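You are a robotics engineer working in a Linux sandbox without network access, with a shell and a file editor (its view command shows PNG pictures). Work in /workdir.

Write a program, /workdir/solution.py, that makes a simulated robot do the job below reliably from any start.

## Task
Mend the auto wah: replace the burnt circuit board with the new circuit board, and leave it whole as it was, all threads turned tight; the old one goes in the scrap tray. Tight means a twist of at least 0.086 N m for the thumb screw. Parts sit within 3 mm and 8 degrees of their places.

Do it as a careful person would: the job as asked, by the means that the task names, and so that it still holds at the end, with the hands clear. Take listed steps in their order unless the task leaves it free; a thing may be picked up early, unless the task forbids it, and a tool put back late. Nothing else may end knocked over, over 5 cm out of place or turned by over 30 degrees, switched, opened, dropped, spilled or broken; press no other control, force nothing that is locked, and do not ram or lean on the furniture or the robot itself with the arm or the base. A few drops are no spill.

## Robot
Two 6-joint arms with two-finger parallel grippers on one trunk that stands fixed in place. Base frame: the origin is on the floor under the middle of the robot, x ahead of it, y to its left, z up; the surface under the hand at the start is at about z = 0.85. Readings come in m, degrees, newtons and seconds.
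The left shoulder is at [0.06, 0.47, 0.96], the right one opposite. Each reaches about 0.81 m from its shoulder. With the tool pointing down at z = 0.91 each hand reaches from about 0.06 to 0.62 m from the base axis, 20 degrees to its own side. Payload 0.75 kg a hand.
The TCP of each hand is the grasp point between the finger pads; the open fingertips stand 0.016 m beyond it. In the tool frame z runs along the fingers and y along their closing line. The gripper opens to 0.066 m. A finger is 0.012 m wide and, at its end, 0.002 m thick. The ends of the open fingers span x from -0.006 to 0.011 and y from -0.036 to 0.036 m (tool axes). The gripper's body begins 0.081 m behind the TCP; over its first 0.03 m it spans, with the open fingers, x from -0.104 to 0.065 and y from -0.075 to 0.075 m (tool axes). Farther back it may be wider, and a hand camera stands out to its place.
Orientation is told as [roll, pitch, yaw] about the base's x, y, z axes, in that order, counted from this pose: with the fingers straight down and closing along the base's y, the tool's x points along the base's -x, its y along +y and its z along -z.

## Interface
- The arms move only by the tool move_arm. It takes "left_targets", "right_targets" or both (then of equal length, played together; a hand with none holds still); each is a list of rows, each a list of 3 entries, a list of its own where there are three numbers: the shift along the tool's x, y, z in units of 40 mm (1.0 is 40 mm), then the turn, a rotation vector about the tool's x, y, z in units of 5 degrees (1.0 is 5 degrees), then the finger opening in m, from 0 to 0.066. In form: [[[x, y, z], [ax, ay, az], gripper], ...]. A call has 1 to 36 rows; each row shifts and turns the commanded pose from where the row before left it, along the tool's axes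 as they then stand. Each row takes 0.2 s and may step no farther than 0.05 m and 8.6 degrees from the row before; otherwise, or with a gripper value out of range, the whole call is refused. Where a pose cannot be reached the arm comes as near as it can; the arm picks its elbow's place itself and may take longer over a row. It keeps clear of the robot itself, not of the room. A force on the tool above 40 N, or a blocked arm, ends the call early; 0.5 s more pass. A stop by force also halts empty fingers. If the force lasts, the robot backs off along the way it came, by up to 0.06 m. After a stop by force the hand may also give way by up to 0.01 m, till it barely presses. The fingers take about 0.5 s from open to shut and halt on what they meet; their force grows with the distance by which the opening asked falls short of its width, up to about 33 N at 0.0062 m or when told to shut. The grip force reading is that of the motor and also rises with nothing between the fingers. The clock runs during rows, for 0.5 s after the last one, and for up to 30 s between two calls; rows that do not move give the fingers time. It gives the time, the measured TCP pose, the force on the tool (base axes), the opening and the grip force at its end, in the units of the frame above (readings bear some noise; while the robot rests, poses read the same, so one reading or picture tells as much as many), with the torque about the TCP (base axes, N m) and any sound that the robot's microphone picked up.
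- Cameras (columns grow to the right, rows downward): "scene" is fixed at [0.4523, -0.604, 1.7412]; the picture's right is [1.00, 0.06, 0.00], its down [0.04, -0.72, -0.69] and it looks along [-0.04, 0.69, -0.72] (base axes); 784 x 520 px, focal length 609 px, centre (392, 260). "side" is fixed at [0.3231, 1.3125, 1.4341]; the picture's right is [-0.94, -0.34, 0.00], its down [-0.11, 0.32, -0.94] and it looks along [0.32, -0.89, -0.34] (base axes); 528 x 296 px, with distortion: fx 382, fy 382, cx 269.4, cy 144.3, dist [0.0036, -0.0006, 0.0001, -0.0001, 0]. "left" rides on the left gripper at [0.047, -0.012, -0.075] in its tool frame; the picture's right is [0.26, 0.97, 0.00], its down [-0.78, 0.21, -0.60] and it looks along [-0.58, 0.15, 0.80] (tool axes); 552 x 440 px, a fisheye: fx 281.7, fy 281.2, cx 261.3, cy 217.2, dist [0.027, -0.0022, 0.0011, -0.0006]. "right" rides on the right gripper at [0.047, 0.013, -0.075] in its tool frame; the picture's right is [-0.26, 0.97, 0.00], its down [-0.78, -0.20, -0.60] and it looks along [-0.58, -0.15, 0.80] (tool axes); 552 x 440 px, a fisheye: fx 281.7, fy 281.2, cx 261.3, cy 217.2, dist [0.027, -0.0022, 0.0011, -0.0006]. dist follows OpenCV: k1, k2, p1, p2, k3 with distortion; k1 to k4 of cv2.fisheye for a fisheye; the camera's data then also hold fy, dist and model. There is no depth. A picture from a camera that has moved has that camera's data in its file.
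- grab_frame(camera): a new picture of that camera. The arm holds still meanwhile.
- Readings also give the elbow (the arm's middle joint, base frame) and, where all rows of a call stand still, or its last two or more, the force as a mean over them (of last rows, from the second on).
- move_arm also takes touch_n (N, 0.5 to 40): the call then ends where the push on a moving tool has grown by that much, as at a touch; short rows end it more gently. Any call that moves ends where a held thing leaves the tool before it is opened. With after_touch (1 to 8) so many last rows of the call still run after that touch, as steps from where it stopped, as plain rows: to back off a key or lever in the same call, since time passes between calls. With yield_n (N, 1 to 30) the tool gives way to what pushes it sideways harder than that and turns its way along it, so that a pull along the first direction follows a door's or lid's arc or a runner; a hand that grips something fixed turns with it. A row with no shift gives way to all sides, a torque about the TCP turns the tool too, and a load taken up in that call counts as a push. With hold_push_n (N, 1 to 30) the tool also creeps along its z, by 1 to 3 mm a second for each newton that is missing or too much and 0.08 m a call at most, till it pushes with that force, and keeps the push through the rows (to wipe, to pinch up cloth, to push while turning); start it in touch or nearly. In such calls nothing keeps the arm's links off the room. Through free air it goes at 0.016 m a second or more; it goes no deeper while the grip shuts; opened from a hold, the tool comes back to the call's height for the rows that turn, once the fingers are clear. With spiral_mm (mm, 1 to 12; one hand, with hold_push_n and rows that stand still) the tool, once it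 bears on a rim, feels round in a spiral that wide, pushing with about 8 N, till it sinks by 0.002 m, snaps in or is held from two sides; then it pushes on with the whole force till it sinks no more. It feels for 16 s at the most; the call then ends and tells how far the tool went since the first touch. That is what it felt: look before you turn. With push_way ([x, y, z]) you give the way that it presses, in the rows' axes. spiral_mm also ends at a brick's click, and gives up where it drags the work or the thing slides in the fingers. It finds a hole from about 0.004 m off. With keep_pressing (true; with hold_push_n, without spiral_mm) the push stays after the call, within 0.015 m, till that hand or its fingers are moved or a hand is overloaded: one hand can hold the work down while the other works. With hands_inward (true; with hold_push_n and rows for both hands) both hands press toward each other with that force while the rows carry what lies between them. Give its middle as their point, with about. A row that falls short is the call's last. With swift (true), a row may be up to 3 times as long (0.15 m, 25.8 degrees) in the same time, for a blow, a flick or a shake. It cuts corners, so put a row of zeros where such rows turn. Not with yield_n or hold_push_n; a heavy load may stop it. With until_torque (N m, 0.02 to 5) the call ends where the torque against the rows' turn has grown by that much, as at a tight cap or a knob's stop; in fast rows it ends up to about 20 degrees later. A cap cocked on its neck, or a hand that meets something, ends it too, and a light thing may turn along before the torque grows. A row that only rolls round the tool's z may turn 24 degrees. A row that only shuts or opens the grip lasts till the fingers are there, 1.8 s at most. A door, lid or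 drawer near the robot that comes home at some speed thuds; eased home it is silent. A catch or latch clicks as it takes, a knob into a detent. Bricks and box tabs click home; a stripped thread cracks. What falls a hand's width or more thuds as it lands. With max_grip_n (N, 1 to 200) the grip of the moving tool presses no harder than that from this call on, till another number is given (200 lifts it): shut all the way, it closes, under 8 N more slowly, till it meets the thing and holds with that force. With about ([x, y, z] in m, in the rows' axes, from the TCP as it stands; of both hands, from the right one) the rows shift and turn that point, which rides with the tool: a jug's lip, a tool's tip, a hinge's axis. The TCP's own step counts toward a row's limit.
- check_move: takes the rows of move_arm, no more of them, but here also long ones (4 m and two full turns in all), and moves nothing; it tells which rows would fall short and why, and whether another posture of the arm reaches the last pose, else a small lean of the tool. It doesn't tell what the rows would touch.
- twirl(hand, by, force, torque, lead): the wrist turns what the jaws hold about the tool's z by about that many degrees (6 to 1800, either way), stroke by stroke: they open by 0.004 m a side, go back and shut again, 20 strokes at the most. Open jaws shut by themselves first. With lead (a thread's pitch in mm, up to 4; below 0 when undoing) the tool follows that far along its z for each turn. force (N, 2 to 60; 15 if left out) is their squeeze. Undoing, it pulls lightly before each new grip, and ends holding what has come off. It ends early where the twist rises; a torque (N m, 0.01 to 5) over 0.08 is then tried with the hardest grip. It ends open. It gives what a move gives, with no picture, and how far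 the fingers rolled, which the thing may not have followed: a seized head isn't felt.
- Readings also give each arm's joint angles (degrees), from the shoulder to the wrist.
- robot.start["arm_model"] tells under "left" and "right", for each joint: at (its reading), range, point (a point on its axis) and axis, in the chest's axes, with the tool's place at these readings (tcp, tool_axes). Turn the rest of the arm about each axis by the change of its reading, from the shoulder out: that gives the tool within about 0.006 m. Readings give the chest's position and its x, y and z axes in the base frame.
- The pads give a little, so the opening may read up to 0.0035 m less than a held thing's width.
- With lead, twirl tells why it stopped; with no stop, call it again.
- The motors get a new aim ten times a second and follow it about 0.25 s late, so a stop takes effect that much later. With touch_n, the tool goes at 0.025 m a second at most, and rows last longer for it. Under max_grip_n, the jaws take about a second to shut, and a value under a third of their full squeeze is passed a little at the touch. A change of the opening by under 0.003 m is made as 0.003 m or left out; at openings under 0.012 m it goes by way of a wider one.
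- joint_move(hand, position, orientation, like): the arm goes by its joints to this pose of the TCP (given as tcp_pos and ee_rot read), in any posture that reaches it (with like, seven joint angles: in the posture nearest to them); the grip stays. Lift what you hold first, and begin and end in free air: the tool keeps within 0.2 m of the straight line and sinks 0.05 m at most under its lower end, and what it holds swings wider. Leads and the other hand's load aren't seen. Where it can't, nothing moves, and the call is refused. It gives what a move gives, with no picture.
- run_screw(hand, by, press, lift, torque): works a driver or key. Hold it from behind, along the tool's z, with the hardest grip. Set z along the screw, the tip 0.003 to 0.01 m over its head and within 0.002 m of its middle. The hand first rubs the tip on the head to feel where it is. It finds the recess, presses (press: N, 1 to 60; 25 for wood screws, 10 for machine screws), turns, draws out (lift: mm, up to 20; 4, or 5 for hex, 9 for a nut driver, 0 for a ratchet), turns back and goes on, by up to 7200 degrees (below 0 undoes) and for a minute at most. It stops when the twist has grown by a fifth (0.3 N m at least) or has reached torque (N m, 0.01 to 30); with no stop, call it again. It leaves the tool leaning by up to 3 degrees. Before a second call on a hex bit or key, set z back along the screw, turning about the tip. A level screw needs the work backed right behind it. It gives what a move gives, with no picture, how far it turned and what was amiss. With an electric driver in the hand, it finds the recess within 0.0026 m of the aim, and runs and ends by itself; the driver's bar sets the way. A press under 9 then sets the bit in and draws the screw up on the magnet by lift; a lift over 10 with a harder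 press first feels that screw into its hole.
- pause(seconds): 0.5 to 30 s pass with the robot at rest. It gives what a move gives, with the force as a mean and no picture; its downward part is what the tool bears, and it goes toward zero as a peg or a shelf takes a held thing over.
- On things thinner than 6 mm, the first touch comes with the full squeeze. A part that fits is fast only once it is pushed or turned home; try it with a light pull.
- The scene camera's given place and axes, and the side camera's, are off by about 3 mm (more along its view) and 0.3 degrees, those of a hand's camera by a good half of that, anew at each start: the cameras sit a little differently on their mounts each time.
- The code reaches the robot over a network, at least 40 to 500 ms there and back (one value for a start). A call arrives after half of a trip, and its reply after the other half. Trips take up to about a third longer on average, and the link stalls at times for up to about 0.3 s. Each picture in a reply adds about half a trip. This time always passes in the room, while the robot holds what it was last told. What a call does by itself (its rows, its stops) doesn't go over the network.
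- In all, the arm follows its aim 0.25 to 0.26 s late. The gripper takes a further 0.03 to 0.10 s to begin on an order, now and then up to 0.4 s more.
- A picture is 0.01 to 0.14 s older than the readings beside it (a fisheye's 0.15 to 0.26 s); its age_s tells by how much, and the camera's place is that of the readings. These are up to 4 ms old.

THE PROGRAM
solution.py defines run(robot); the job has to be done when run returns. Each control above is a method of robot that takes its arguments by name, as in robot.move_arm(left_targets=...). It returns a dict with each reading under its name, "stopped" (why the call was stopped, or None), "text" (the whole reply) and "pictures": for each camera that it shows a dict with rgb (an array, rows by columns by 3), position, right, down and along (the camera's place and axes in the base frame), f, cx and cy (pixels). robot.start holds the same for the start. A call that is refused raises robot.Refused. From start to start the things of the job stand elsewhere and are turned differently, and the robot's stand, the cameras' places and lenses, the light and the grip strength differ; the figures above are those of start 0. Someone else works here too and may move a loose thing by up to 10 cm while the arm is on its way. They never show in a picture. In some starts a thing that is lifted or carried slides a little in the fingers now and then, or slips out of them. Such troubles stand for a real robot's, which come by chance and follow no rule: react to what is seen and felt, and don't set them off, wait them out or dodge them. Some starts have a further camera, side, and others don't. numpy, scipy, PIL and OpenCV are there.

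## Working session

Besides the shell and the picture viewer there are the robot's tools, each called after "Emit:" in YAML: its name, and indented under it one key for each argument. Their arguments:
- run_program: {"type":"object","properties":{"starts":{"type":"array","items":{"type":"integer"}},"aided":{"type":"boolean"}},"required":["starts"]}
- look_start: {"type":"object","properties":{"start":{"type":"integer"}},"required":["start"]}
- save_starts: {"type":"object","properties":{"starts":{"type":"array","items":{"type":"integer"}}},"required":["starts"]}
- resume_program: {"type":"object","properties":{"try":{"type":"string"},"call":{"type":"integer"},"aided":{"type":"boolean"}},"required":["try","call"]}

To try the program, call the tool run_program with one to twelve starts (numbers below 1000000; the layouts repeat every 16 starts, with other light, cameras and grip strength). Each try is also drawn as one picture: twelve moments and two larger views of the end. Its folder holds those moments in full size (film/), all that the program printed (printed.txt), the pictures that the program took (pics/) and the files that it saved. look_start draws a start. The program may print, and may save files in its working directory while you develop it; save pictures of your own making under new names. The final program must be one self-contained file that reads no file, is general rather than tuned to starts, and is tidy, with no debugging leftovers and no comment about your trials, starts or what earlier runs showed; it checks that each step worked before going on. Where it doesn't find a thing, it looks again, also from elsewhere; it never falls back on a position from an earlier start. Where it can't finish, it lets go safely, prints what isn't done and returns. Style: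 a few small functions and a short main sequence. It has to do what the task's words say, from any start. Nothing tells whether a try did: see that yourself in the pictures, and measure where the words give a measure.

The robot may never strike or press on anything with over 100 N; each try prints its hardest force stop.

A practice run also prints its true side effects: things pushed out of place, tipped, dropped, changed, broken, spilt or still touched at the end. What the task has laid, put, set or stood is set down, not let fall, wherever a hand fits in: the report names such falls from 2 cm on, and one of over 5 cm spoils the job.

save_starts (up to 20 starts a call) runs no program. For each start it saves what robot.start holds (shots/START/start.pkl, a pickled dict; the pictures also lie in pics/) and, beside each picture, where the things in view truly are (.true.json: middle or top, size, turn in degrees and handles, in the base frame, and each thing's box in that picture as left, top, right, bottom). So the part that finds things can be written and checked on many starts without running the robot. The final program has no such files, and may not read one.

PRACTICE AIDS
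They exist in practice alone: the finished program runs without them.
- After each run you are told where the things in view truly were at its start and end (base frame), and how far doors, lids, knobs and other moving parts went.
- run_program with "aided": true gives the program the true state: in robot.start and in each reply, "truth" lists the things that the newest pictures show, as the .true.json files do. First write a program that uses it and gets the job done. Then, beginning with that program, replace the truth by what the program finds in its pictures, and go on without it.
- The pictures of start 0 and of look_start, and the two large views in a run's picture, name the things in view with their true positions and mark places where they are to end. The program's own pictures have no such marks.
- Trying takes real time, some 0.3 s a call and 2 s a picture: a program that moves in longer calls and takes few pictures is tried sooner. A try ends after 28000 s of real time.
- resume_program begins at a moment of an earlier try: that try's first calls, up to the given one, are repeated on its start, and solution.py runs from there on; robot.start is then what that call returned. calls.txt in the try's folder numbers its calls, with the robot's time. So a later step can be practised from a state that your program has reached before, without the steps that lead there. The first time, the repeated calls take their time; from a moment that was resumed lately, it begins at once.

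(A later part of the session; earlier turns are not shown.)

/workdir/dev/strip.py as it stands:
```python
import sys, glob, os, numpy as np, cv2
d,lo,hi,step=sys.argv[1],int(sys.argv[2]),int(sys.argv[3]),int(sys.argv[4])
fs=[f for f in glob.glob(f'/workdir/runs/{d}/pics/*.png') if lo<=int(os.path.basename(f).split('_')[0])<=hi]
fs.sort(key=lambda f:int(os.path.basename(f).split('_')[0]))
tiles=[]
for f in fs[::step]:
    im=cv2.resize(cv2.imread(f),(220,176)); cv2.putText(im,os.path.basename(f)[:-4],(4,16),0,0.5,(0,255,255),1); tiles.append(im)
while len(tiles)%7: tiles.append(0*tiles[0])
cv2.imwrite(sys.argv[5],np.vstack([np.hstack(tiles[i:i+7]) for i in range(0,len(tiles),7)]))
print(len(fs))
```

View /workdir/dev/c.png

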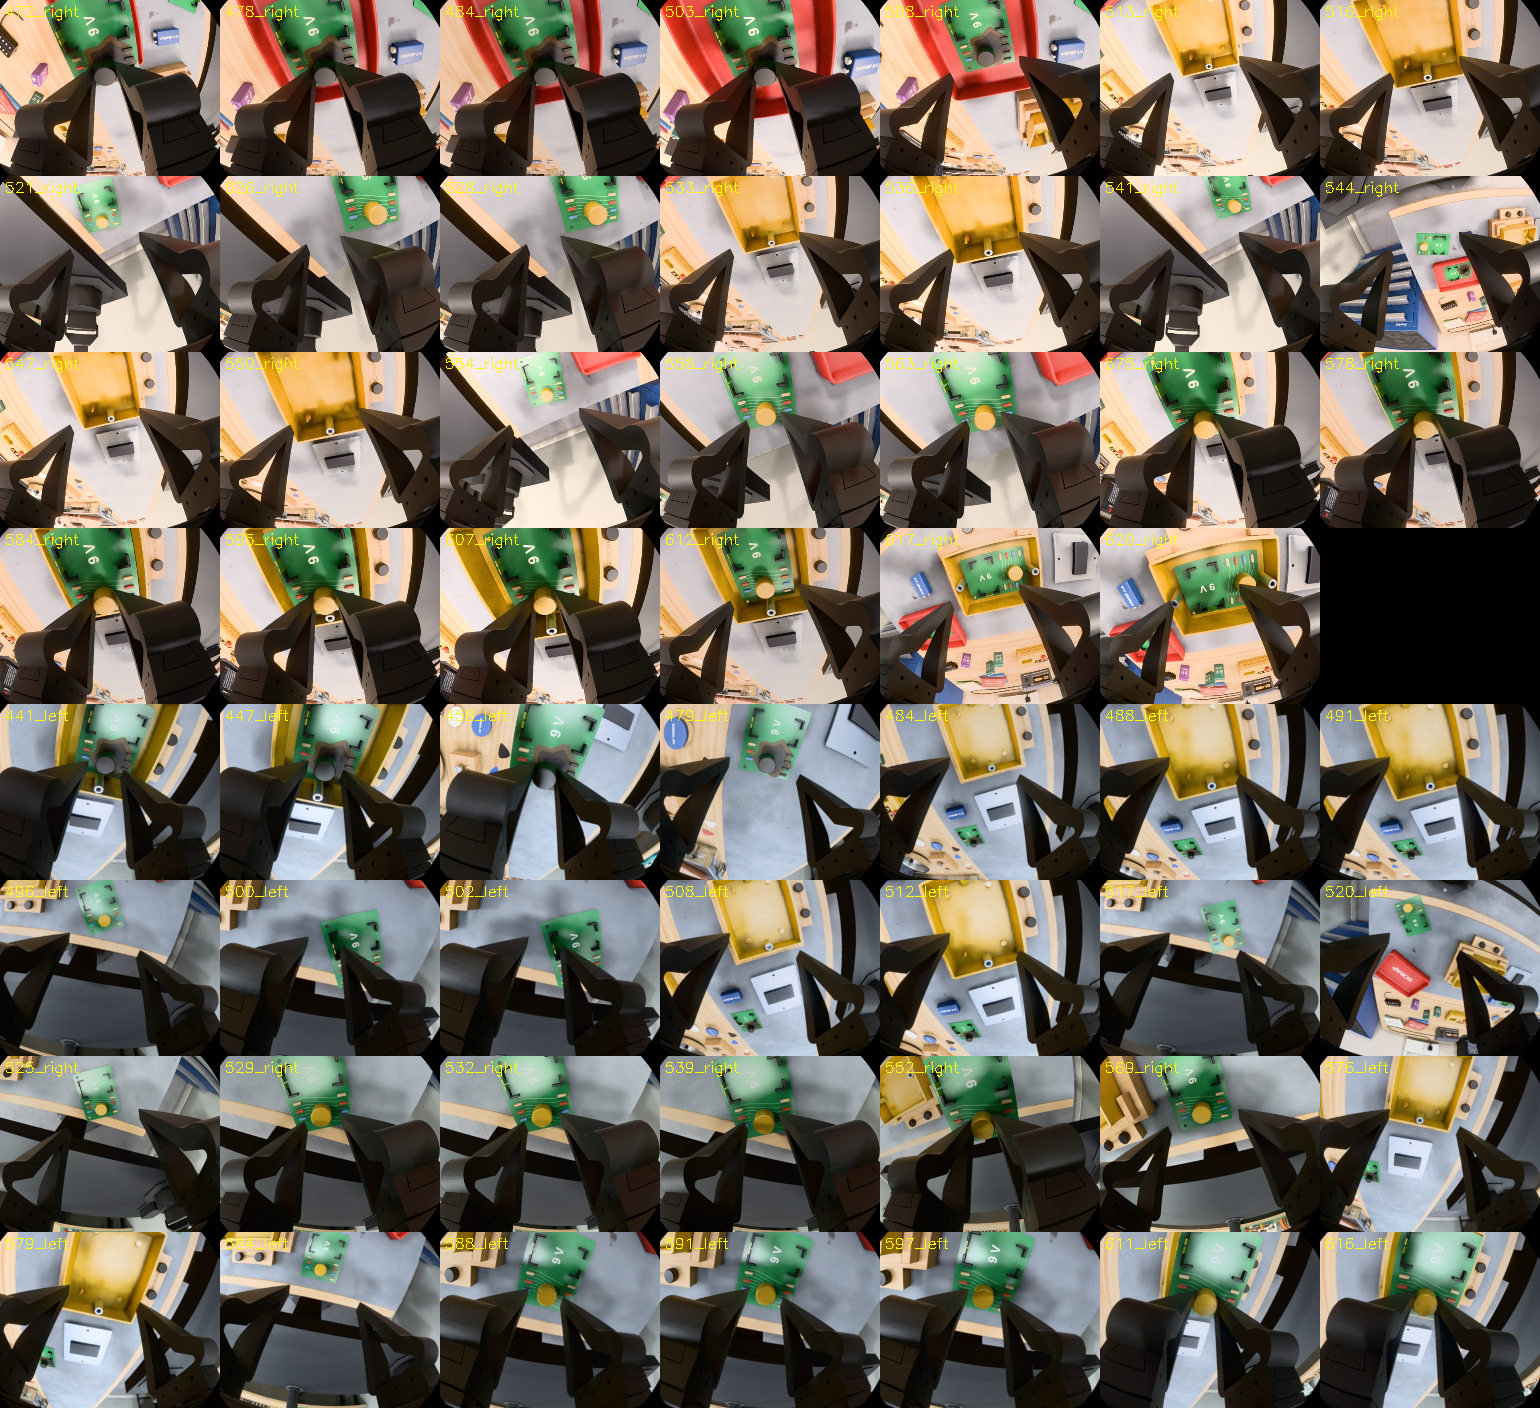

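View /workdir/runs/051_start142/film.png

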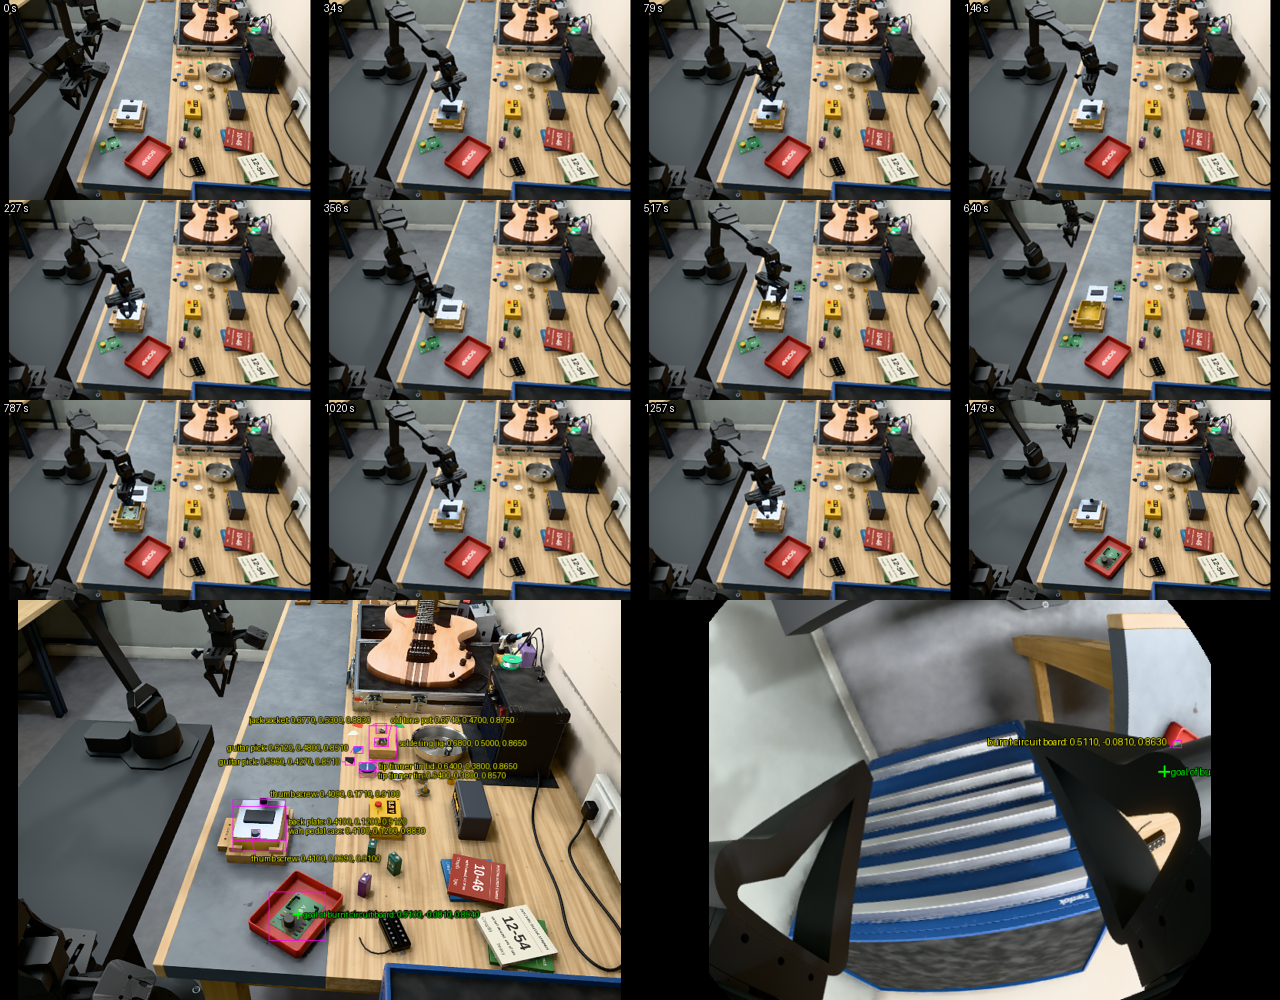

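```bash
cd /workdir && md5sum solution.py dev/final_v3.py
```

```text
ea0522f73e934f7ca9d7706e7b8df54e  solution.py
ea0522f73e934f7ca9d7706e7b8df54e  dev/final_v3.py
```

Emit:
run_program:
  starts: [146,147,148,149,150,151,152,153,154,155,157,159]

```text
start 146: the program ran to its end; ended at 1538 s after 1121 calls; force stops 0; side effects: none; picture: runs/052_start146/film.png
truly, at the start (base frame, m): new circuit board middle [0.304, -0.069, 0.859], turned 29.0 degrees; back plate middle [0.36, 0.12, 0.912], turned -90.0 degrees; thumb screw middle [0.36, 0.171, 0.91], turned -90.0 degrees; thumb screw middle [0.36, 0.069, 0.91], turned -90.0 degrees; wah scrap top [0.453, -0.093, 0.854], turned -86.0 degrees; wah pedal case middle [0.36, 0.12, 0.883], turned -90.0 degrees; scrap tray middle [0.453, -0.093, 0.864], turned -86.0 degrees; test button middle [0.614, 0.212, 0.887], slid to -0.0 (shut 0.0, open 0.004); tip tinner tin lid middle [0.59, 0.38, 0.865], turned -90.0 degrees; guitar pick middle [0.546, 0.427, 0.851], turned 21.0 degrees; tip tinner tin middle [0.59, 0.38, 0.857], turned -90.0 degrees; nine-volt battery middle [0.585, -0.015, 0.874], turned -117.0 degrees; battery tester middle [0.63, 0.19, 0.865], turned -90.0 degrees; nine-volt battery middle [0.6, 0.08, 0.874], turned -98.0 degrees; guitar pick middle [0.562, 0.48, 0.851], turned -16.0 degrees; old tone pot middle [0.624, 0.47, 0.875], turned -90.0 degrees
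truly, at the end (base frame, m): new circuit board middle [0.359, 0.121, 0.893], turned -90.0 degrees; back plate middle [0.36, 0.121, 0.912], turned -90.0 degrees; thumb screw middle [0.359, 0.172, 0.91], turned 20.0 degrees; thumb screw middle [0.359, 0.07, 0.91], turned 22.0 degrees; burnt circuit board middle [0.453, -0.094, 0.863], turned 3.0 degrees; wah scrap top [0.454, -0.093, 0.854], turned -86.0 degrees; guitar pick middle [0.546, 0.427, 0.851], turned 21.0 degrees; guitar pick middle [0.562, 0.48, 0.851], turned -16.0 degrees; wah pedal case middle [0.359, 0.121, 0.883], turned -90.0 degrees; tip tinner tin lid middle [0.59, 0.38, 0.865], turned -90.0 degrees; tip tinner tin middle [0.59, 0.38, 0.857], turned -90.0 degrees; old tone pot middle [0.624, 0.47, 0.875], turned -90.0 degrees; soldering jig middle [0.63, 0.5, 0.865], turned -90.0 degrees; jack socket middle [0.626, 0.53, 0.883], turned -90.0 degrees; scrap tray middle [0.454, -0.093, 0.864], turned -86.0 degrees; test button middle [0.614, 0.212, 0.887], slid to -0.0 (shut 0.0, open 0.004)
truly, parts that move: test button slides from 0 (shut) to 4 (open) mm: -0 at the start, -0 to -0 on the way, -0 at the end
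The auto wah is mended.

start 147: the program ran to its end; ended at 1228 s after 971 calls; force stops 0; side effects: none; picture: runs/052_start147/film.png
truly, at the start (base frame, m): new circuit board middle [0.289, -0.105, 0.859], turned -79.0 degrees; back plate middle [0.36, 0.07, 0.912], turned -90.0 degrees; thumb screw middle [0.36, 0.121, 0.91], turned -90.0 degrees; thumb screw middle [0.36, 0.019, 0.91], turned -90.0 degrees; wah scrap top [0.434, -0.112, 0.854], turned -72.0 degrees; wah pedal case middle [0.36, 0.07, 0.883], turned -90.0 degrees; scrap tray middle [0.434, -0.112, 0.864], turned -72.0 degrees; nine-volt battery middle [0.585, -0.065, 0.874], turned -117.0 degrees; test button middle [0.614, 0.162, 0.887], slid to -0.0 (shut 0.0, open 0.004); nine-volt battery middle [0.6, 0.03, 0.874], turned -98.0 degrees; battery tester middle [0.63, 0.14, 0.865], turned -90.0 degrees; nine-volt battery middle [0.645, -0.005, 0.874], turned -56.0 degrees; spare pickup middle [0.619, -0.168, 0.859], turned -70.0 degrees; tip tinner tin lid middle [0.59, 0.33, 0.865], turned -90.0 degrees; guitar pick middle [0.546, 0.377, 0.851], turned 21.0 degrees; tip tinner tin middle [0.59, 0.33, 0.857], turned -90.0 degrees
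truly, at the end (base frame, m): new circuit board middle [0.359, 0.071, 0.893], turned -90.0 degrees; back plate middle [0.36, 0.071, 0.912], turned -90.0 degrees; thumb screw middle [0.359, 0.121, 0.91], turned 22.0 degrees; thumb screw middle [0.36, 0.019, 0.91], turned 22.0 degrees; burnt circuit board middle [0.434, -0.108, 0.863], turned -72.0 degrees; wah scrap top [0.434, -0.112, 0.854], turned -72.0 degrees; guitar pick middle [0.546, 0.377, 0.851], turned 21.0 degrees; guitar pick middle [0.562, 0.43, 0.851], turned -16.0 degrees; tip tinner tin lid middle [0.59, 0.33, 0.865], turned -90.0 degrees; tip tinner tin middle [0.59, 0.33, 0.857], turned -90.0 degrees; old tone pot middle [0.624, 0.42, 0.875], turned -90.0 degrees; jack socket middle [0.627, 0.48, 0.883], turned -90.0 degrees; soldering jig middle [0.63, 0.45, 0.865], turned -90.0 degrees; wah pedal case middle [0.36, 0.07, 0.883], turned -90.0 degrees; scrap tray middle [0.434, -0.112, 0.864], turned -72.0 degrees; desoldering wick middle [0.669, 0.298, 0.854], turned -75.0 degrees
truly, parts that move: test button slides from 0 (shut) to 4 (open) mm: -0 at the start, -0 to -0 on the way, -0 at the end
The auto wah is mended.

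start 148: the program ran to its end; ended at 1270 s after 1076 calls; force stops 0; side effects: none; picture: runs/052_start148/film.png
truly, at the start (base frame, m): new circuit board middle [0.355, -0.049, 0.859], turned -111.0 degrees; back plate middle [0.41, 0.12, 0.912], turned -90.0 degrees; thumb screw middle [0.41, 0.171, 0.91], turned -90.0 degrees; thumb screw middle [0.41, 0.069, 0.91], turned -90.0 degrees; wah scrap top [0.5, -0.072, 0.854], turned -81.0 degrees; wah pedal case middle [0.41, 0.12, 0.883], turned -90.0 degrees; scrap tray middle [0.5, -0.072, 0.864], turned -81.0 degrees; test button middle [0.664, 0.212, 0.887], slid to -0.0 (shut 0.0, open 0.004); nine-volt battery middle [0.635, -0.015, 0.874], turned -117.0 degrees; nine-volt battery middle [0.65, 0.08, 0.874], turned -98.0 degrees; battery tester middle [0.68, 0.19, 0.865], turned -90.0 degrees; tip tinner tin lid middle [0.64, 0.38, 0.865], turned -90.0 degrees
truly, at the end (base frame, m): new circuit board middle [0.41, 0.119, 0.893], turned -89.0 degrees; back plate middle [0.41, 0.12, 0.912], turned -89.0 degrees; thumb screw middle [0.41, 0.171, 0.91], turned 32.0 degrees; thumb screw middle [0.41, 0.069, 0.91], turned 30.0 degrees; burnt circuit board middle [0.501, -0.07, 0.863], turned 9.0 degrees; wah scrap top [0.5, -0.071, 0.854], turned -81.0 degrees; wah pedal case middle [0.41, 0.12, 0.883], turned -89.0 degrees; guitar pick middle [0.596, 0.427, 0.851], turned 21.0 degrees; guitar pick middle [0.612, 0.48, 0.851], turned -16.0 degrees; tip tinner tin lid middle [0.64, 0.38, 0.865], turned -90.0 degrees; tip tinner tin middle [0.64, 0.38, 0.857], turned -90.0 degrees; old tone pot middle [0.674, 0.47, 0.875], turned -90.0 degrees; soldering jig middle [0.68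, 0.5, 0.865], turned -90.0 degrees; jack socket middle [0.677, 0.53, 0.883], turned -90.0 degrees
truly, parts that move: test button slides from 0 (shut) to 4 (open) mm: -0 at the start, -0 to -0 on the way, -0 at the end
The auto wah is mended.

start 149: the program ran to its end; ended at 1281 s after 1042 calls; force stops 0; side effects: none; picture: runs/052_start149/film.png
truly, at the start (base frame, m): new circuit board middle [0.353, -0.148, 0.859], turned 75.0 degrees; back plate middle [0.41, 0.02, 0.912], turned -90.0 degrees; thumb screw middle [0.41, 0.071, 0.91], turned -90.0 degrees; thumb screw middle [0.41, -0.031, 0.91], turned -90.0 degrees; wah scrap top [0.506, -0.189, 0.854], turned -81.0 degrees; wah pedal case middle [0.41, 0.02, 0.883], turned -90.0 degrees; scrap tray middle [0.506, -0.189, 0.864], turned -81.0 degrees; nine-volt battery middle [0.635, -0.115, 0.874], turned -117.0 degrees; test button middle [0.664, 0.112, 0.887], slid to -0.0 (shut 0.0, open 0.004)
truly, at the end (base frame, m): new circuit board middle [0.41, 0.02, 0.893], turned -90.0 degrees; back plate middle [0.41, 0.02, 0.912], turned -89.0 degrees; thumb screw middle [0.409, 0.071, 0.91], turned 33.0 degrees; thumb screw middle [0.41, -0.031, 0.91], turned 18.0 degrees; burnt circuit board middle [0.5, -0.187, 0.863], turned -82.0 degrees; wah scrap top [0.506, -0.188, 0.854], turned -81.0 degrees; scrap tray middle [0.506, -0.188, 0.864], turned -81.0 degrees; guitar pick middle [0.596, 0.327, 0.851], turned 21.0 degrees; guitar pick middle [0.612, 0.38, 0.851], turned -16.0 degrees; tip tinner tin lid middle [0.64, 0.28, 0.865], turned -90.0 degrees; tip tinner tin middle [0.64, 0.28, 0.857], turned -90.0 degrees; old tone pot middle [0.674, 0.37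, 0.875], turned -90.0 degrees; jack socket middle [0.677, 0.43, 0.883], turned -90.0 degrees; soldering jig middle [0.68, 0.4, 0.865], turned -90.0 degrees
truly, parts that move: test button slides from 0 (shut) to 4 (open) mm: -0 at the start, -0 to -0 on the way, -0 at the end
Setback: the new board has slipped in the fingers.
The auto wah is mended.

start 150: the program ran to its end; ended at 1506 s after 972 calls; force stops 0; side effects: none; picture: runs/052_start150/film.png
truly, at the start (base frame, m): new circuit board middle [0.285, -0.26, 0.859], turned 69.0 degrees; back plate middle [0.36, -0.03, 0.912], turned -90.0 degrees; thumb screw middle [0.36, 0.021, 0.91], turned -90.0 degrees; thumb screw middle [0.36, -0.081, 0.91], turned -90.0 degrees; wah scrap top [0.455, -0.208, 0.854], turned -90.0 degrees; wah pedal case middle [0.36, -0.03, 0.883], turned -90.0 degrees; scrap tray middle [0.455, -0.208, 0.864], turned -90.0 degrees; nine-volt battery middle [0.585, -0.165, 0.874], turned -117.0 degrees; test button middle [0.614, 0.062, 0.887], slid to -0.0 (shut 0.0, open 0.004); nine-volt battery middle [0.6, -0.07, 0.874], turned -98.0 degrees; battery tester middle [0.63, 0.04, 0.865], turned -90.0 degrees; nine-volt battery middle [0.645, -0.105, 0.874], turned -56.0 degrees; spare pickup middle [0.619, -0.268, 0.859], turned -70.0 degrees; tip tinner tin lid middle [0.59, 0.23, 0.865], turned -90.0 degrees; guitar pick middle [0.546, 0.277, 0.851], turned 21.0 degrees; tip tinner tin middle [0.59, 0.23, 0.857], turned -90.0 degrees
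truly, at the end (base frame, m): new circuit board middle [0.359, -0.03, 0.893], turned -90.0 degrees; back plate middle [0.36, -0.03, 0.912], turned -90.0 degrees; thumb screw middle [0.359, 0.02, 0.91], turned 24.0 degrees; thumb screw middle [0.359, -0.082, 0.91], turned 21.0 degrees; burnt circuit board middle [0.457, -0.207, 0.863], turned -90.0 degrees; wah scrap top [0.455, -0.208, 0.854], turned -90.0 degrees; scrap tray middle [0.455, -0.208, 0.864], turned -90.0 degrees; guitar pick middle [0.562, 0.33, 0.851], turned -16.0 degrees; guitar pick middle [0.546, 0.277, 0.851], turned 21.0 degrees; jack socket middle [0.626, 0.38, 0.883], turned -90.0 degrees; old tone pot middle [0.624, 0.32, 0.875], turned -90.0 degrees; soldering jig middle [0.63, 0.35, 0.865], turned -90.0 degrees; tip tinner tin lid middle [0.59, 0.23, 0.865], turned -90.0 degrees; tip tinner tin middle [0.59, 0.23, 0.857], turned -90.0 degrees; spare pickup middle [0.619, -0.268, 0.859], turned -70.0 degrees; nine-volt battery middle [0.585, -0.165, 0.874], turned -117.0 degrees
truly, parts that move: test button slides from 0 (shut) to 4 (open) mm: -0 at the start, -0 to -0 on the way, -0 at the end
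The auto wah is mended.

start 151: the program ran to its end; ended at 1295 s after 1116 calls; force stops 0; side effects: none; picture: runs/052_start151/film.png
truly, at the start (base frame, m): new circuit board middle [0.296, -0.168, 0.859], turned -158.0 degrees; back plate middle [0.36, 0.07, 0.912], turned -90.0 degrees; thumb screw middle [0.36, 0.121, 0.91], turned -90.0 degrees; thumb screw middle [0.36, 0.019, 0.91], turned -90.0 degrees; wah scrap top [0.443, -0.131, 0.854], turned -88.0 degrees; wah pedal case middle [0.36, 0.07, 0.883], turned -90.0 degrees; scrap tray middle [0.443, -0.131, 0.864], turned -88.0 degrees; test button middle [0.614, 0.162, 0.887], slid to -0.0 (shut 0.0, open 0.004); nine-volt battery middle [0.585, -0.065, 0.874], turned -117.0 degrees; nine-volt battery middle [0.6, 0.03, 0.874], turned -98.0 degrees; tip tinner tin lid middle [0.59, 0.33, 0.865], turned -90.0 degrees; battery tester middle [0.63, 0.14, 0.865], turned -90.0 degrees; guitar pick middle [0.546, 0.377, 0.851], turned 21.0 degrees; tip tinner tin middle [0.59, 0.33, 0.857], turned -90.0 degrees; spare pickup middle [0.619, -0.168, 0.859], turned -70.0 degrees; guitar pick middle [0.562, 0.43, 0.851], turned -16.0 degrees
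truly, at the end (base frame, m): new circuit board middle [0.36, 0.07, 0.893], turned -90.0 degrees; back plate middle [0.36, 0.07, 0.912], turned -91.0 degrees; thumb screw middle [0.361, 0.121, 0.91], turned 28.0 degrees; thumb screw middle [0.36, 0.019, 0.91], turned 26.0 degrees; burnt circuit board middle [0.44, -0.128, 0.863], turned -87.0 degrees; wah scrap top [0.443, -0.131, 0.854], turned -88.0 degrees; guitar pick middle [0.546, 0.377, 0.851], turned 21.0 degrees; guitar pick middle [0.562, 0.43, 0.851], turned -16.0 degrees; tip tinner tin lid middle [0.59, 0.33, 0.865], turned -90.0 degrees; tip tinner tin middle [0.59, 0.33, 0.857], turned -90.0 degrees; scrap tray middle [0.443, -0.131, 0.864], turned -88.0 degrees; old tone pot middle [0.624, 0.42, 0.875], turned -90.0 degrees; jack socket middle [0.627, 0.48, 0.883], turned -90.0 degrees; soldering jig middle [0.63, 0.45, 0.865], turned -90.0 degrees; wah pedal case middle [0.36, 0.07, 0.883], turned -90.0 degrees; desoldering wick middle [0.669, 0.298, 0.854], turned -75.0 degrees
truly, parts that move: test button slides from 0 (shut) to 4 (open) mm: -0 at the start, -0 to -0 on the way, -0 at the end
Setback: the new board has shifted.
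Setback: the new board was not where it had been.
The auto wah is mended.

start 152: the program ran to its end; ended at 1204 s after 1005 calls; force stops 0; side effects: none; picture: runs/052_start152/film.png
truly, at the start (base frame, m): new circuit board middle [0.28, -0.083, 0.859], turned -85.0 degrees; back plate middle [0.36, 0.12, 0.912], turned -90.0 degrees; thumb screw middle [0.36, 0.171, 0.91], turned -90.0 degrees; thumb screw middle [0.36, 0.069, 0.91], turned -90.0 degrees; wah scrap top [0.432, -0.071, 0.854], turned -102.0 degrees; wah pedal case middle [0.36, 0.12, 0.883], turned -90.0 degrees; scrap tray middle [0.432, -0.071, 0.864], turned -102.0 degrees; nine-volt battery middle [0.585, -0.015, 0.874], turned -117.0 degrees; test button middle [0.614, 0.212, 0.887], slid to -0.0 (shut 0.0, open 0.004); nine-volt battery middle [0.6, 0.08, 0.874], turned -98.0 degrees; battery tester middle [0.63, 0.19, 0.865], turned -90.0 degrees; tip tinner tin lid middle [0.59, 0.38, 0.865], turned -90.0 degrees; tip tinner tin middle [0.59, 0.38, 0.857], turned -90.0 degrees; guitar pick middle [0.546, 0.427, 0.851], turned 21.0 degrees; nine-volt battery middle [0.645, 0.045, 0.874], turned -56.0 degrees; spare pickup middle [0.619, -0.118, 0.859], turned -70.0 degrees
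truly, at the end (base frame, m): new circuit board middle [0.36, 0.121, 0.893], turned -90.0 degrees; back plate middle [0.36, 0.121, 0.912], turned -90.0 degrees; thumb screw middle [0.359, 0.171, 0.91], turned 27.0 degrees; thumb screw middle [0.36, 0.069, 0.91], turned 25.0 degrees; burnt circuit board middle [0.432, -0.069, 0.863], turned -86.0 degrees; wah scrap top [0.432, -0.071, 0.854], turned -102.0 degrees; guitar pick middle [0.546, 0.427, 0.851], turned 21.0 degrees; wah pedal case middle [0.36, 0.12, 0.883], turned -90.0 degrees; guitar pick middle [0.562, 0.48, 0.851], turned -16.0 degrees; tip tinner tin lid middle [0.59, 0.38, 0.865], turned -90.0 degrees; tip tinner tin middle [0.59, 0.38, 0.857], turned -90.0 degrees; old tone pot middle [0.624, 0.47, 0.875], turned -90.0 degrees; soldering jig middle [0.63, 0.5, 0.865], turned -90.0 degrees; jack socket middle [0.626, 0.53, 0.883], turned -90.0 degrees; test button middle [0.614, 0.212, 0.887], slid to -0.0 (shut 0.0, open 0.004); scrap tray middle [0.432, -0.071, 0.864], turned -102.0 degrees
truly, parts that move: test button slides from 0 (shut) to 4 (open) mm: -0 at the start, -0 to -0 on the way, -0 at the end
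The auto wah is mended.

start 153: the program ran to its end; ended at 1151 s after 1022 calls; force stops 0; side effects: none; picture: runs/052_start153/film.png
truly, at the start (base frame, m): new circuit board middle [0.284, -0.008, 0.859], turned -92.0 degrees; back plate middle [0.36, 0.17, 0.912], turned -90.0 degrees; thumb screw middle [0.36, 0.221, 0.91], turned -90.0 degrees; thumb screw middle [0.36, 0.119, 0.91], turned -90.0 degrees; wah scrap top [0.422, -0.024, 0.854], turned -95.0 degrees; wah pedal case middle [0.36, 0.17, 0.883], turned -90.0 degrees; test button middle [0.614, 0.262, 0.887], slid to -0.0 (shut 0.0, open 0.004); nine-volt battery middle [0.6, 0.13, 0.874], turned -98.0 degrees; scrap tray middle [0.422, -0.024, 0.864], turned -95.0 degrees; battery tester middle [0.63, 0.24, 0.865], turned -90.0 degrees; tip tinner tin lid middle [0.59, 0.43, 0.865], turned -90.0 degrees; tip tinner tin middle [0.59, 0.43, 0.857], turned -90.0 degrees; guitar pick middle [0.546, 0.477, 0.851], turned 21.0 degrees; nine-volt battery middle [0.585, 0.035, 0.874], turned -117.0 degrees; nine-volt battery middle [0.645, 0.095, 0.874], turned -56.0 degrees; guitar pick middle [0.562, 0.53, 0.851], turned -16.0 degrees
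truly, at the end (base frame, m): new circuit board middle [0.36, 0.17, 0.893], turned -90.0 degrees; back plate middle [0.36, 0.17, 0.912], turned -90.0 degrees; thumb screw middle [0.36, 0.221, 0.91], turned 37.0 degrees; thumb screw middle [0.36, 0.119, 0.91], turned 28.0 degrees; burnt circuit board middle [0.423, -0.024, 0.863], turned -79.0 degrees; wah scrap top [0.422, -0.025, 0.854], turned -95.0 degrees; wah pedal case middle [0.36, 0.17, 0.883], turned -90.0 degrees; guitar pick middle [0.546, 0.477, 0.851], turned 21.0 degrees; tip tinner tin lid middle [0.59, 0.43, 0.865], turned -90.0 degrees; tip tinner tin middle [0.59, 0.43, 0.857], turned -90.0 degrees; guitar pick middle [0.562, 0.53, 0.851], turned -16.0 degrees; test button middle [0.614, 0.262, 0.887], slid to -0.0 (shut 0.0, open 0.004); old tone pot middle [0.624, 0.52, 0.875], turned -90.0 degrees; soldering jig middle [0.63, 0.55, 0.865], turned -90.0 degrees; jack socket middle [0.626, 0.58, 0.883], turned -90.0 degrees; desoldering wick middle [0.669, 0.399, 0.854], turned -75.0 degrees
truly, parts that move: test button slides from 0 (shut) to 4 (open) mm: -0 at the start, -0 to -0 on the way, -0 at the end
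The auto wah is mended.

start 154: the program ran to its end; ended at 1239 s after 976 calls; force stops 0; side effects: none; picture: runs/052_start154/film.png
truly, at the start (base frame, m): new circuit board middle [0.33, -0.184, 0.859], turned -18.0 degrees; back plate middle [0.41, 0.02, 0.912], turned -90.0 degrees; thumb screw middle [0.41, 0.071, 0.91], turned -90.0 degrees; thumb screw middle [0.41, -0.031, 0.91], turned -90.0 degrees; wah scrap top [0.51, -0.139, 0.854], turned 98.0 degrees; wah pedal case middle [0.41, 0.02, 0.883], turned -90.0 degrees; scrap tray middle [0.51, -0.139, 0.864], turned 98.0 degrees; nine-volt battery middle [0.635, -0.115, 0.874], turned -117.0 degrees; nine-volt battery middle [0.65, -0.02, 0.874], turned -98.0 degrees; test button middle [0.664, 0.112, 0.887], slid to -0.0 (shut 0.0, open 0.004); spare pickup middle [0.669, -0.218, 0.859], turned -70.0 degrees
truly, at the end (base frame, m): new circuit board middle [0.409, 0.019, 0.893], turned -90.0 degrees; back plate middle [0.409, 0.019, 0.912], turned -90.0 degrees; thumb screw middle [0.409, 0.07, 0.91], turned 26.0 degrees; thumb screw middle [0.409, -0.032, 0.91], turned 62.0 degrees; burnt circuit board middle [0.51, -0.138, 0.863], turned -82.0 degrees; wah scrap top [0.51, -0.138, 0.854], turned 98.0 degrees; guitar pick middle [0.596, 0.327, 0.851], turned 21.0 degrees; guitar pick middle [0.612, 0.38, 0.851], turned -16.0 degrees; scrap tray middle [0.51, -0.138, 0.864], turned 98.0 degrees; tip tinner tin lid middle [0.64, 0.28, 0.865], turned -90.0 degrees; tip tinner tin middle [0.64, 0.28, 0.857], turned -90.0 degrees; old tone pot middle [0.674, 0.37, 0.875], turned -90.0 degrees; jack socket middle [0.677, 0.43, 0.883], turned -90.0 degrees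; soldering jig middle [0.68, 0.4, 0.865], turned -90.0 degrees
truly, parts that move: test button slides from 0 (shut) to 4 (open) mm: -0 at the start, -0 to -0 on the way, -0 at the end
The auto wah is mended.

start 155: the program ran to its end; ended at 1540 s after 1028 calls; force stops 0; side effects: none; picture: runs/052_start155/film.png
truly, at the start (base frame, m): new circuit board middle [0.362, -0.09, 0.859], turned 6.0 degrees; back plate middle [0.41, 0.17, 0.912], turned -90.0 degrees; thumb screw middle [0.41, 0.221, 0.91], turned -90.0 degrees; thumb screw middle [0.41, 0.119, 0.91], turned -90.0 degrees; wah scrap top [0.477, 0.033, 0.854], turned 178.0 degrees; wah pedal case middle [0.41, 0.17, 0.883], turned -90.0 degrees; scrap tray middle [0.477, 0.033, 0.864], turned 178.0 degrees; test button middle [0.664, 0.262, 0.887], slid to -0.0 (shut 0.0, open 0.004); guitar pick middle [0.596, 0.477, 0.851], turned 21.0 degrees; tip tinner tin lid middle [0.64, 0.43, 0.865], turned -90.0 degrees; tip tinner tin middle [0.64, 0.43, 0.857], turned -90.0 degrees; battery tester middle [0.68, 0.24, 0.865], turned -90.0 degrees; nine-volt battery middle [0.65, 0.13, 0.874], turned -98.0 degrees; guitar pick middle [0.612, 0.53, 0.851], turned -16.0 degrees; nine-volt battery middle [0.635, 0.035, 0.874], turned -117.0 degrees; old tone pot middle [0.674, 0.52, 0.875], turned -90.0 degrees
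truly, at the end (base frame, m): new circuit board middle [0.41, 0.171, 0.893], turned -90.0 degrees; back plate middle [0.409, 0.17, 0.912], turned -90.0 degrees; thumb screw middle [0.409, 0.221, 0.91], turned 17.0 degrees; thumb screw middle [0.41, 0.119, 0.91], turned 17.0 degrees; burnt circuit board middle [0.478, 0.031, 0.863], turned -17.0 degrees; wah scrap top [0.477, 0.032, 0.854], turned 178.0 degrees; wah pedal case middle [0.41, 0.17, 0.883], turned -90.0 degrees; guitar pick middle [0.596, 0.477, 0.851], turned 21.0 degrees; tip tinner tin lid middle [0.64, 0.43, 0.865], turned -90.0 degrees; guitar pick middle [0.612, 0.53, 0.851], turned -16.0 degrees; tip tinner tin middle [0.64, 0.43, 0.857], turned -90.0 degrees; old tone pot middle [0.674, 0.52, 0.875], turned -90.0 degrees; test button middle [0.664, 0.262, 0.887], slid to -0.0 (shut 0.0, open 0.004)
truly, parts that move: test button slides from 0 (shut) to 4 (open) mm: -0 at the start, -0 to -0 on the way, -0 at the end
The auto wah is mended.

start 157: the program ran to its end; ended at 1674 s after 976 calls; force stops 0; side effects: none; picture: runs/052_start157/film.png
truly, at the start (base frame, m): new circuit board middle [0.334, -0.168, 0.859], turned 92.0 degrees; back plate middle [0.41, -0.03, 0.912], turned -90.0 degrees; thumb screw middle [0.41, 0.021, 0.91], turned -90.0 degrees; thumb screw middle [0.41, -0.081, 0.91], turned -90.0 degrees; wah scrap top [0.497, -0.212, 0.854], turned -78.0 degrees; wah pedal case middle [0.41, -0.03, 0.883], turned -90.0 degrees; scrap tray middle [0.497, -0.212, 0.864], turned -78.0 degrees; nine-volt battery middle [0.635, -0.165, 0.874], turned -117.0 degrees; nine-volt battery middle [0.65, -0.07, 0.874], turned -98.0 degrees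; test button middle [0.664, 0.062, 0.887], slid to -0.0 (shut 0.0, open 0.004); nine-volt battery middle [0.695, -0.105, 0.874], turned -56.0 degrees; spare pickup middle [0.669, -0.268, 0.859], turned -70.0 degrees
truly, at the end (base frame, m): new circuit board middle [0.409, -0.031, 0.893], turned -90.0 degrees; back plate middle [0.409, -0.031, 0.912], turned -90.0 degrees; thumb screw middle [0.409, 0.02, 0.91], turned 31.0 degrees; thumb screw middle [0.409, -0.082, 0.91], turned 18.0 degrees; burnt circuit board middle [0.497, -0.211, 0.863], turned -78.0 degrees; wah scrap top [0.498, -0.212, 0.854], turned -78.0 degrees; scrap tray middle [0.498, -0.212, 0.864], turned -78.0 degrees; guitar pick middle [0.612, 0.33, 0.851], turned -16.0 degrees; guitar pick middle [0.596, 0.277, 0.851], turned 21.0 degrees; jack socket middle [0.676, 0.38, 0.883], turned -90.0 degrees; old tone pot middle [0.674, 0.32, 0.875], turned -90.0 degrees; soldering jig middle [0.68, 0.35, 0.865], turned -90.0 degrees; tip tinner tin lid middle [0.64, 0.23, 0.865], turned -90.0 degrees; tip tinner tin middle [0.64, 0.23, 0.857], turned -90.0 degrees
truly, parts that move: test button slides from 0 (shut) to 4 (open) mm: -0 at the start, -0 to -0 on the way, -0 at the end
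The auto wah is mended.

start 159: the program ran to its end; ended at 1250 s after 997 calls; force stops 0; side effects: none; picture: runs/052_start159/film.png
truly, at the start (base frame, m): new circuit board middle [0.342, -0.089, 0.859], turned -95.0 degrees; back plate middle [0.41, 0.07, 0.912], turned -90.0 degrees; thumb screw middle [0.41, 0.121, 0.91], turned -90.0 degrees; thumb screw middle [0.41, 0.019, 0.91], turned -90.0 degrees; wah scrap top [0.465, -0.144, 0.854], turned -86.0 degrees; wah pedal case middle [0.41, 0.07, 0.883], turned -90.0 degrees; scrap tray middle [0.465, -0.144, 0.864], turned -86.0 degrees; nine-volt battery middle [0.65, 0.03, 0.874], turned -98.0 degrees; test button middle [0.664, 0.162, 0.887], slid to -0.0 (shut 0.0, open 0.004)
truly, at the end (base frame, m): new circuit board middle [0.41, 0.07, 0.893], turned -90.0 degrees; back plate middle [0.41, 0.07, 0.912], turned -90.0 degrees; thumb screw middle [0.41, 0.019, 0.91], turned -65.0 degrees; burnt circuit board middle [0.468, -0.144, 0.863], turned -86.0 degrees; wah scrap top [0.465, -0.144, 0.854], turned -86.0 degrees; guitar pick middle [0.596, 0.377, 0.851], turned 21.0 degrees; guitar pick middle [0.612, 0.43, 0.851], turned -16.0 degrees; scrap tray middle [0.465, -0.144, 0.864], turned -86.0 degrees; wah pedal case middle [0.41, 0.07, 0.883], turned -90.0 degrees; tip tinner tin lid middle [0.64, 0.33, 0.865], turned -90.0 degrees; tip tinner tin middle [0.64, 0.33, 0.857], turned -90.0 degrees; old tone pot middle [0.674, 0.42, 0.875], turned -90.0 degrees; jack socket middle [0.676, 0.48, 0.883], turned -90.0 degrees; soldering jig middle [0.68, 0.45, 0.865], turned -90.0 degrees
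truly, parts that move: test button slides from 0 (shut) to 4 (open) mm: -0 at the start, -0 to -0 on the way, -0 at the end
Setback: the back plate has shifted.
Setback: the back plate was not where it had been.
The auto wah is mended.
```

View /workdir/runs/052_start159/film.png

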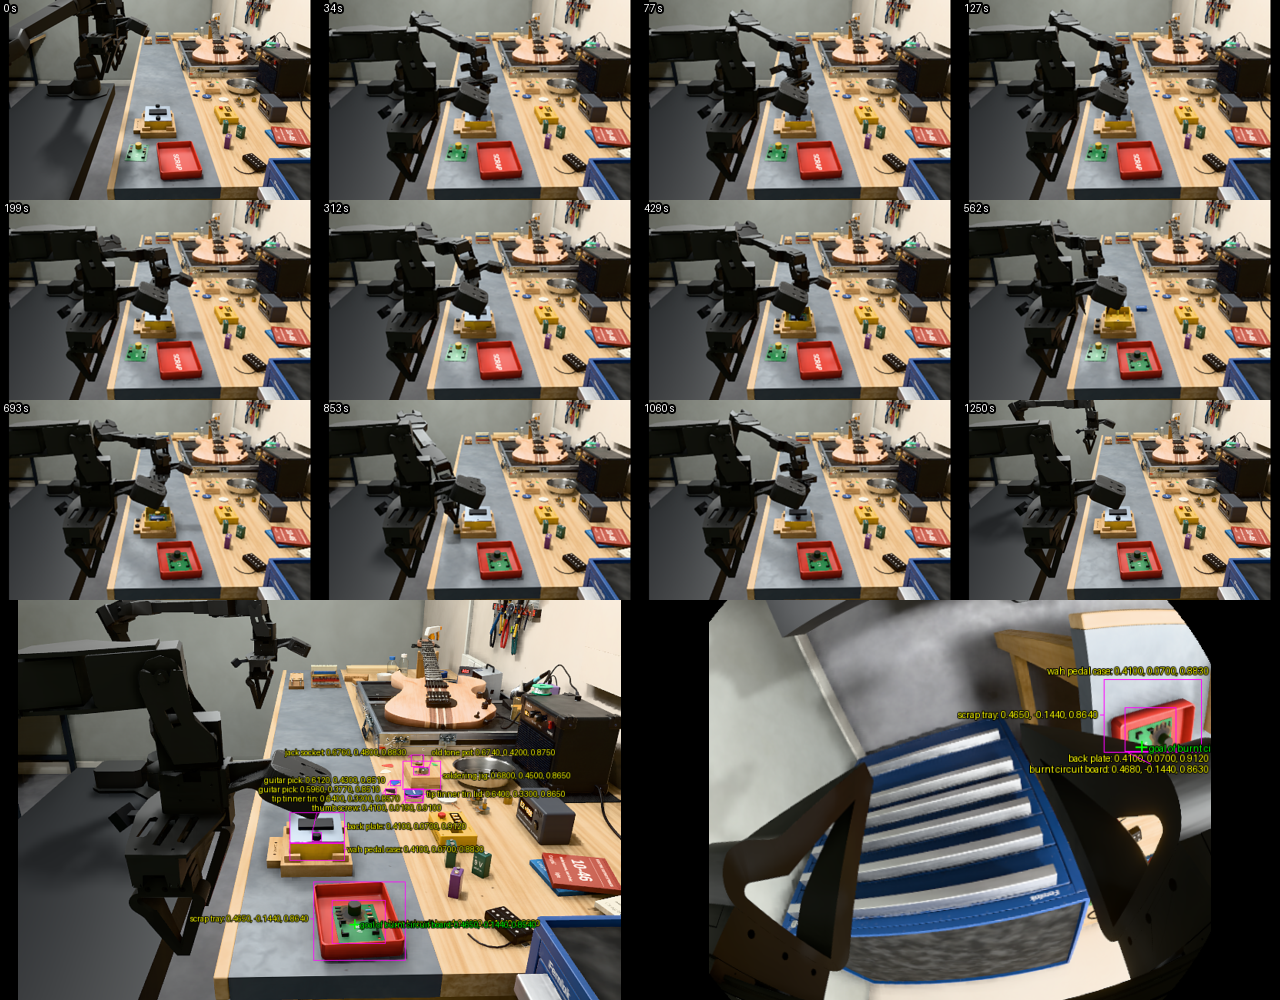

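```bash
cd /workdir; python3 dev/strip.py 052_start159 640 1000 2 dev/c.png; ls runs/052_start159/film; tail -3 runs/052_start159/calls.txt
```

```text
51
00_0s.png
01_34s.png
02_77s.png
03_127s.png
04_199s.png
05_312s.png
06_429s.png
07_562s.png
08_693s.png
09_853s.png
10_1060s.png
11_1250s.png
995 1244.5 s move_arm
996 1245.5 s move_arm
997 1249.7 s move_arm
```

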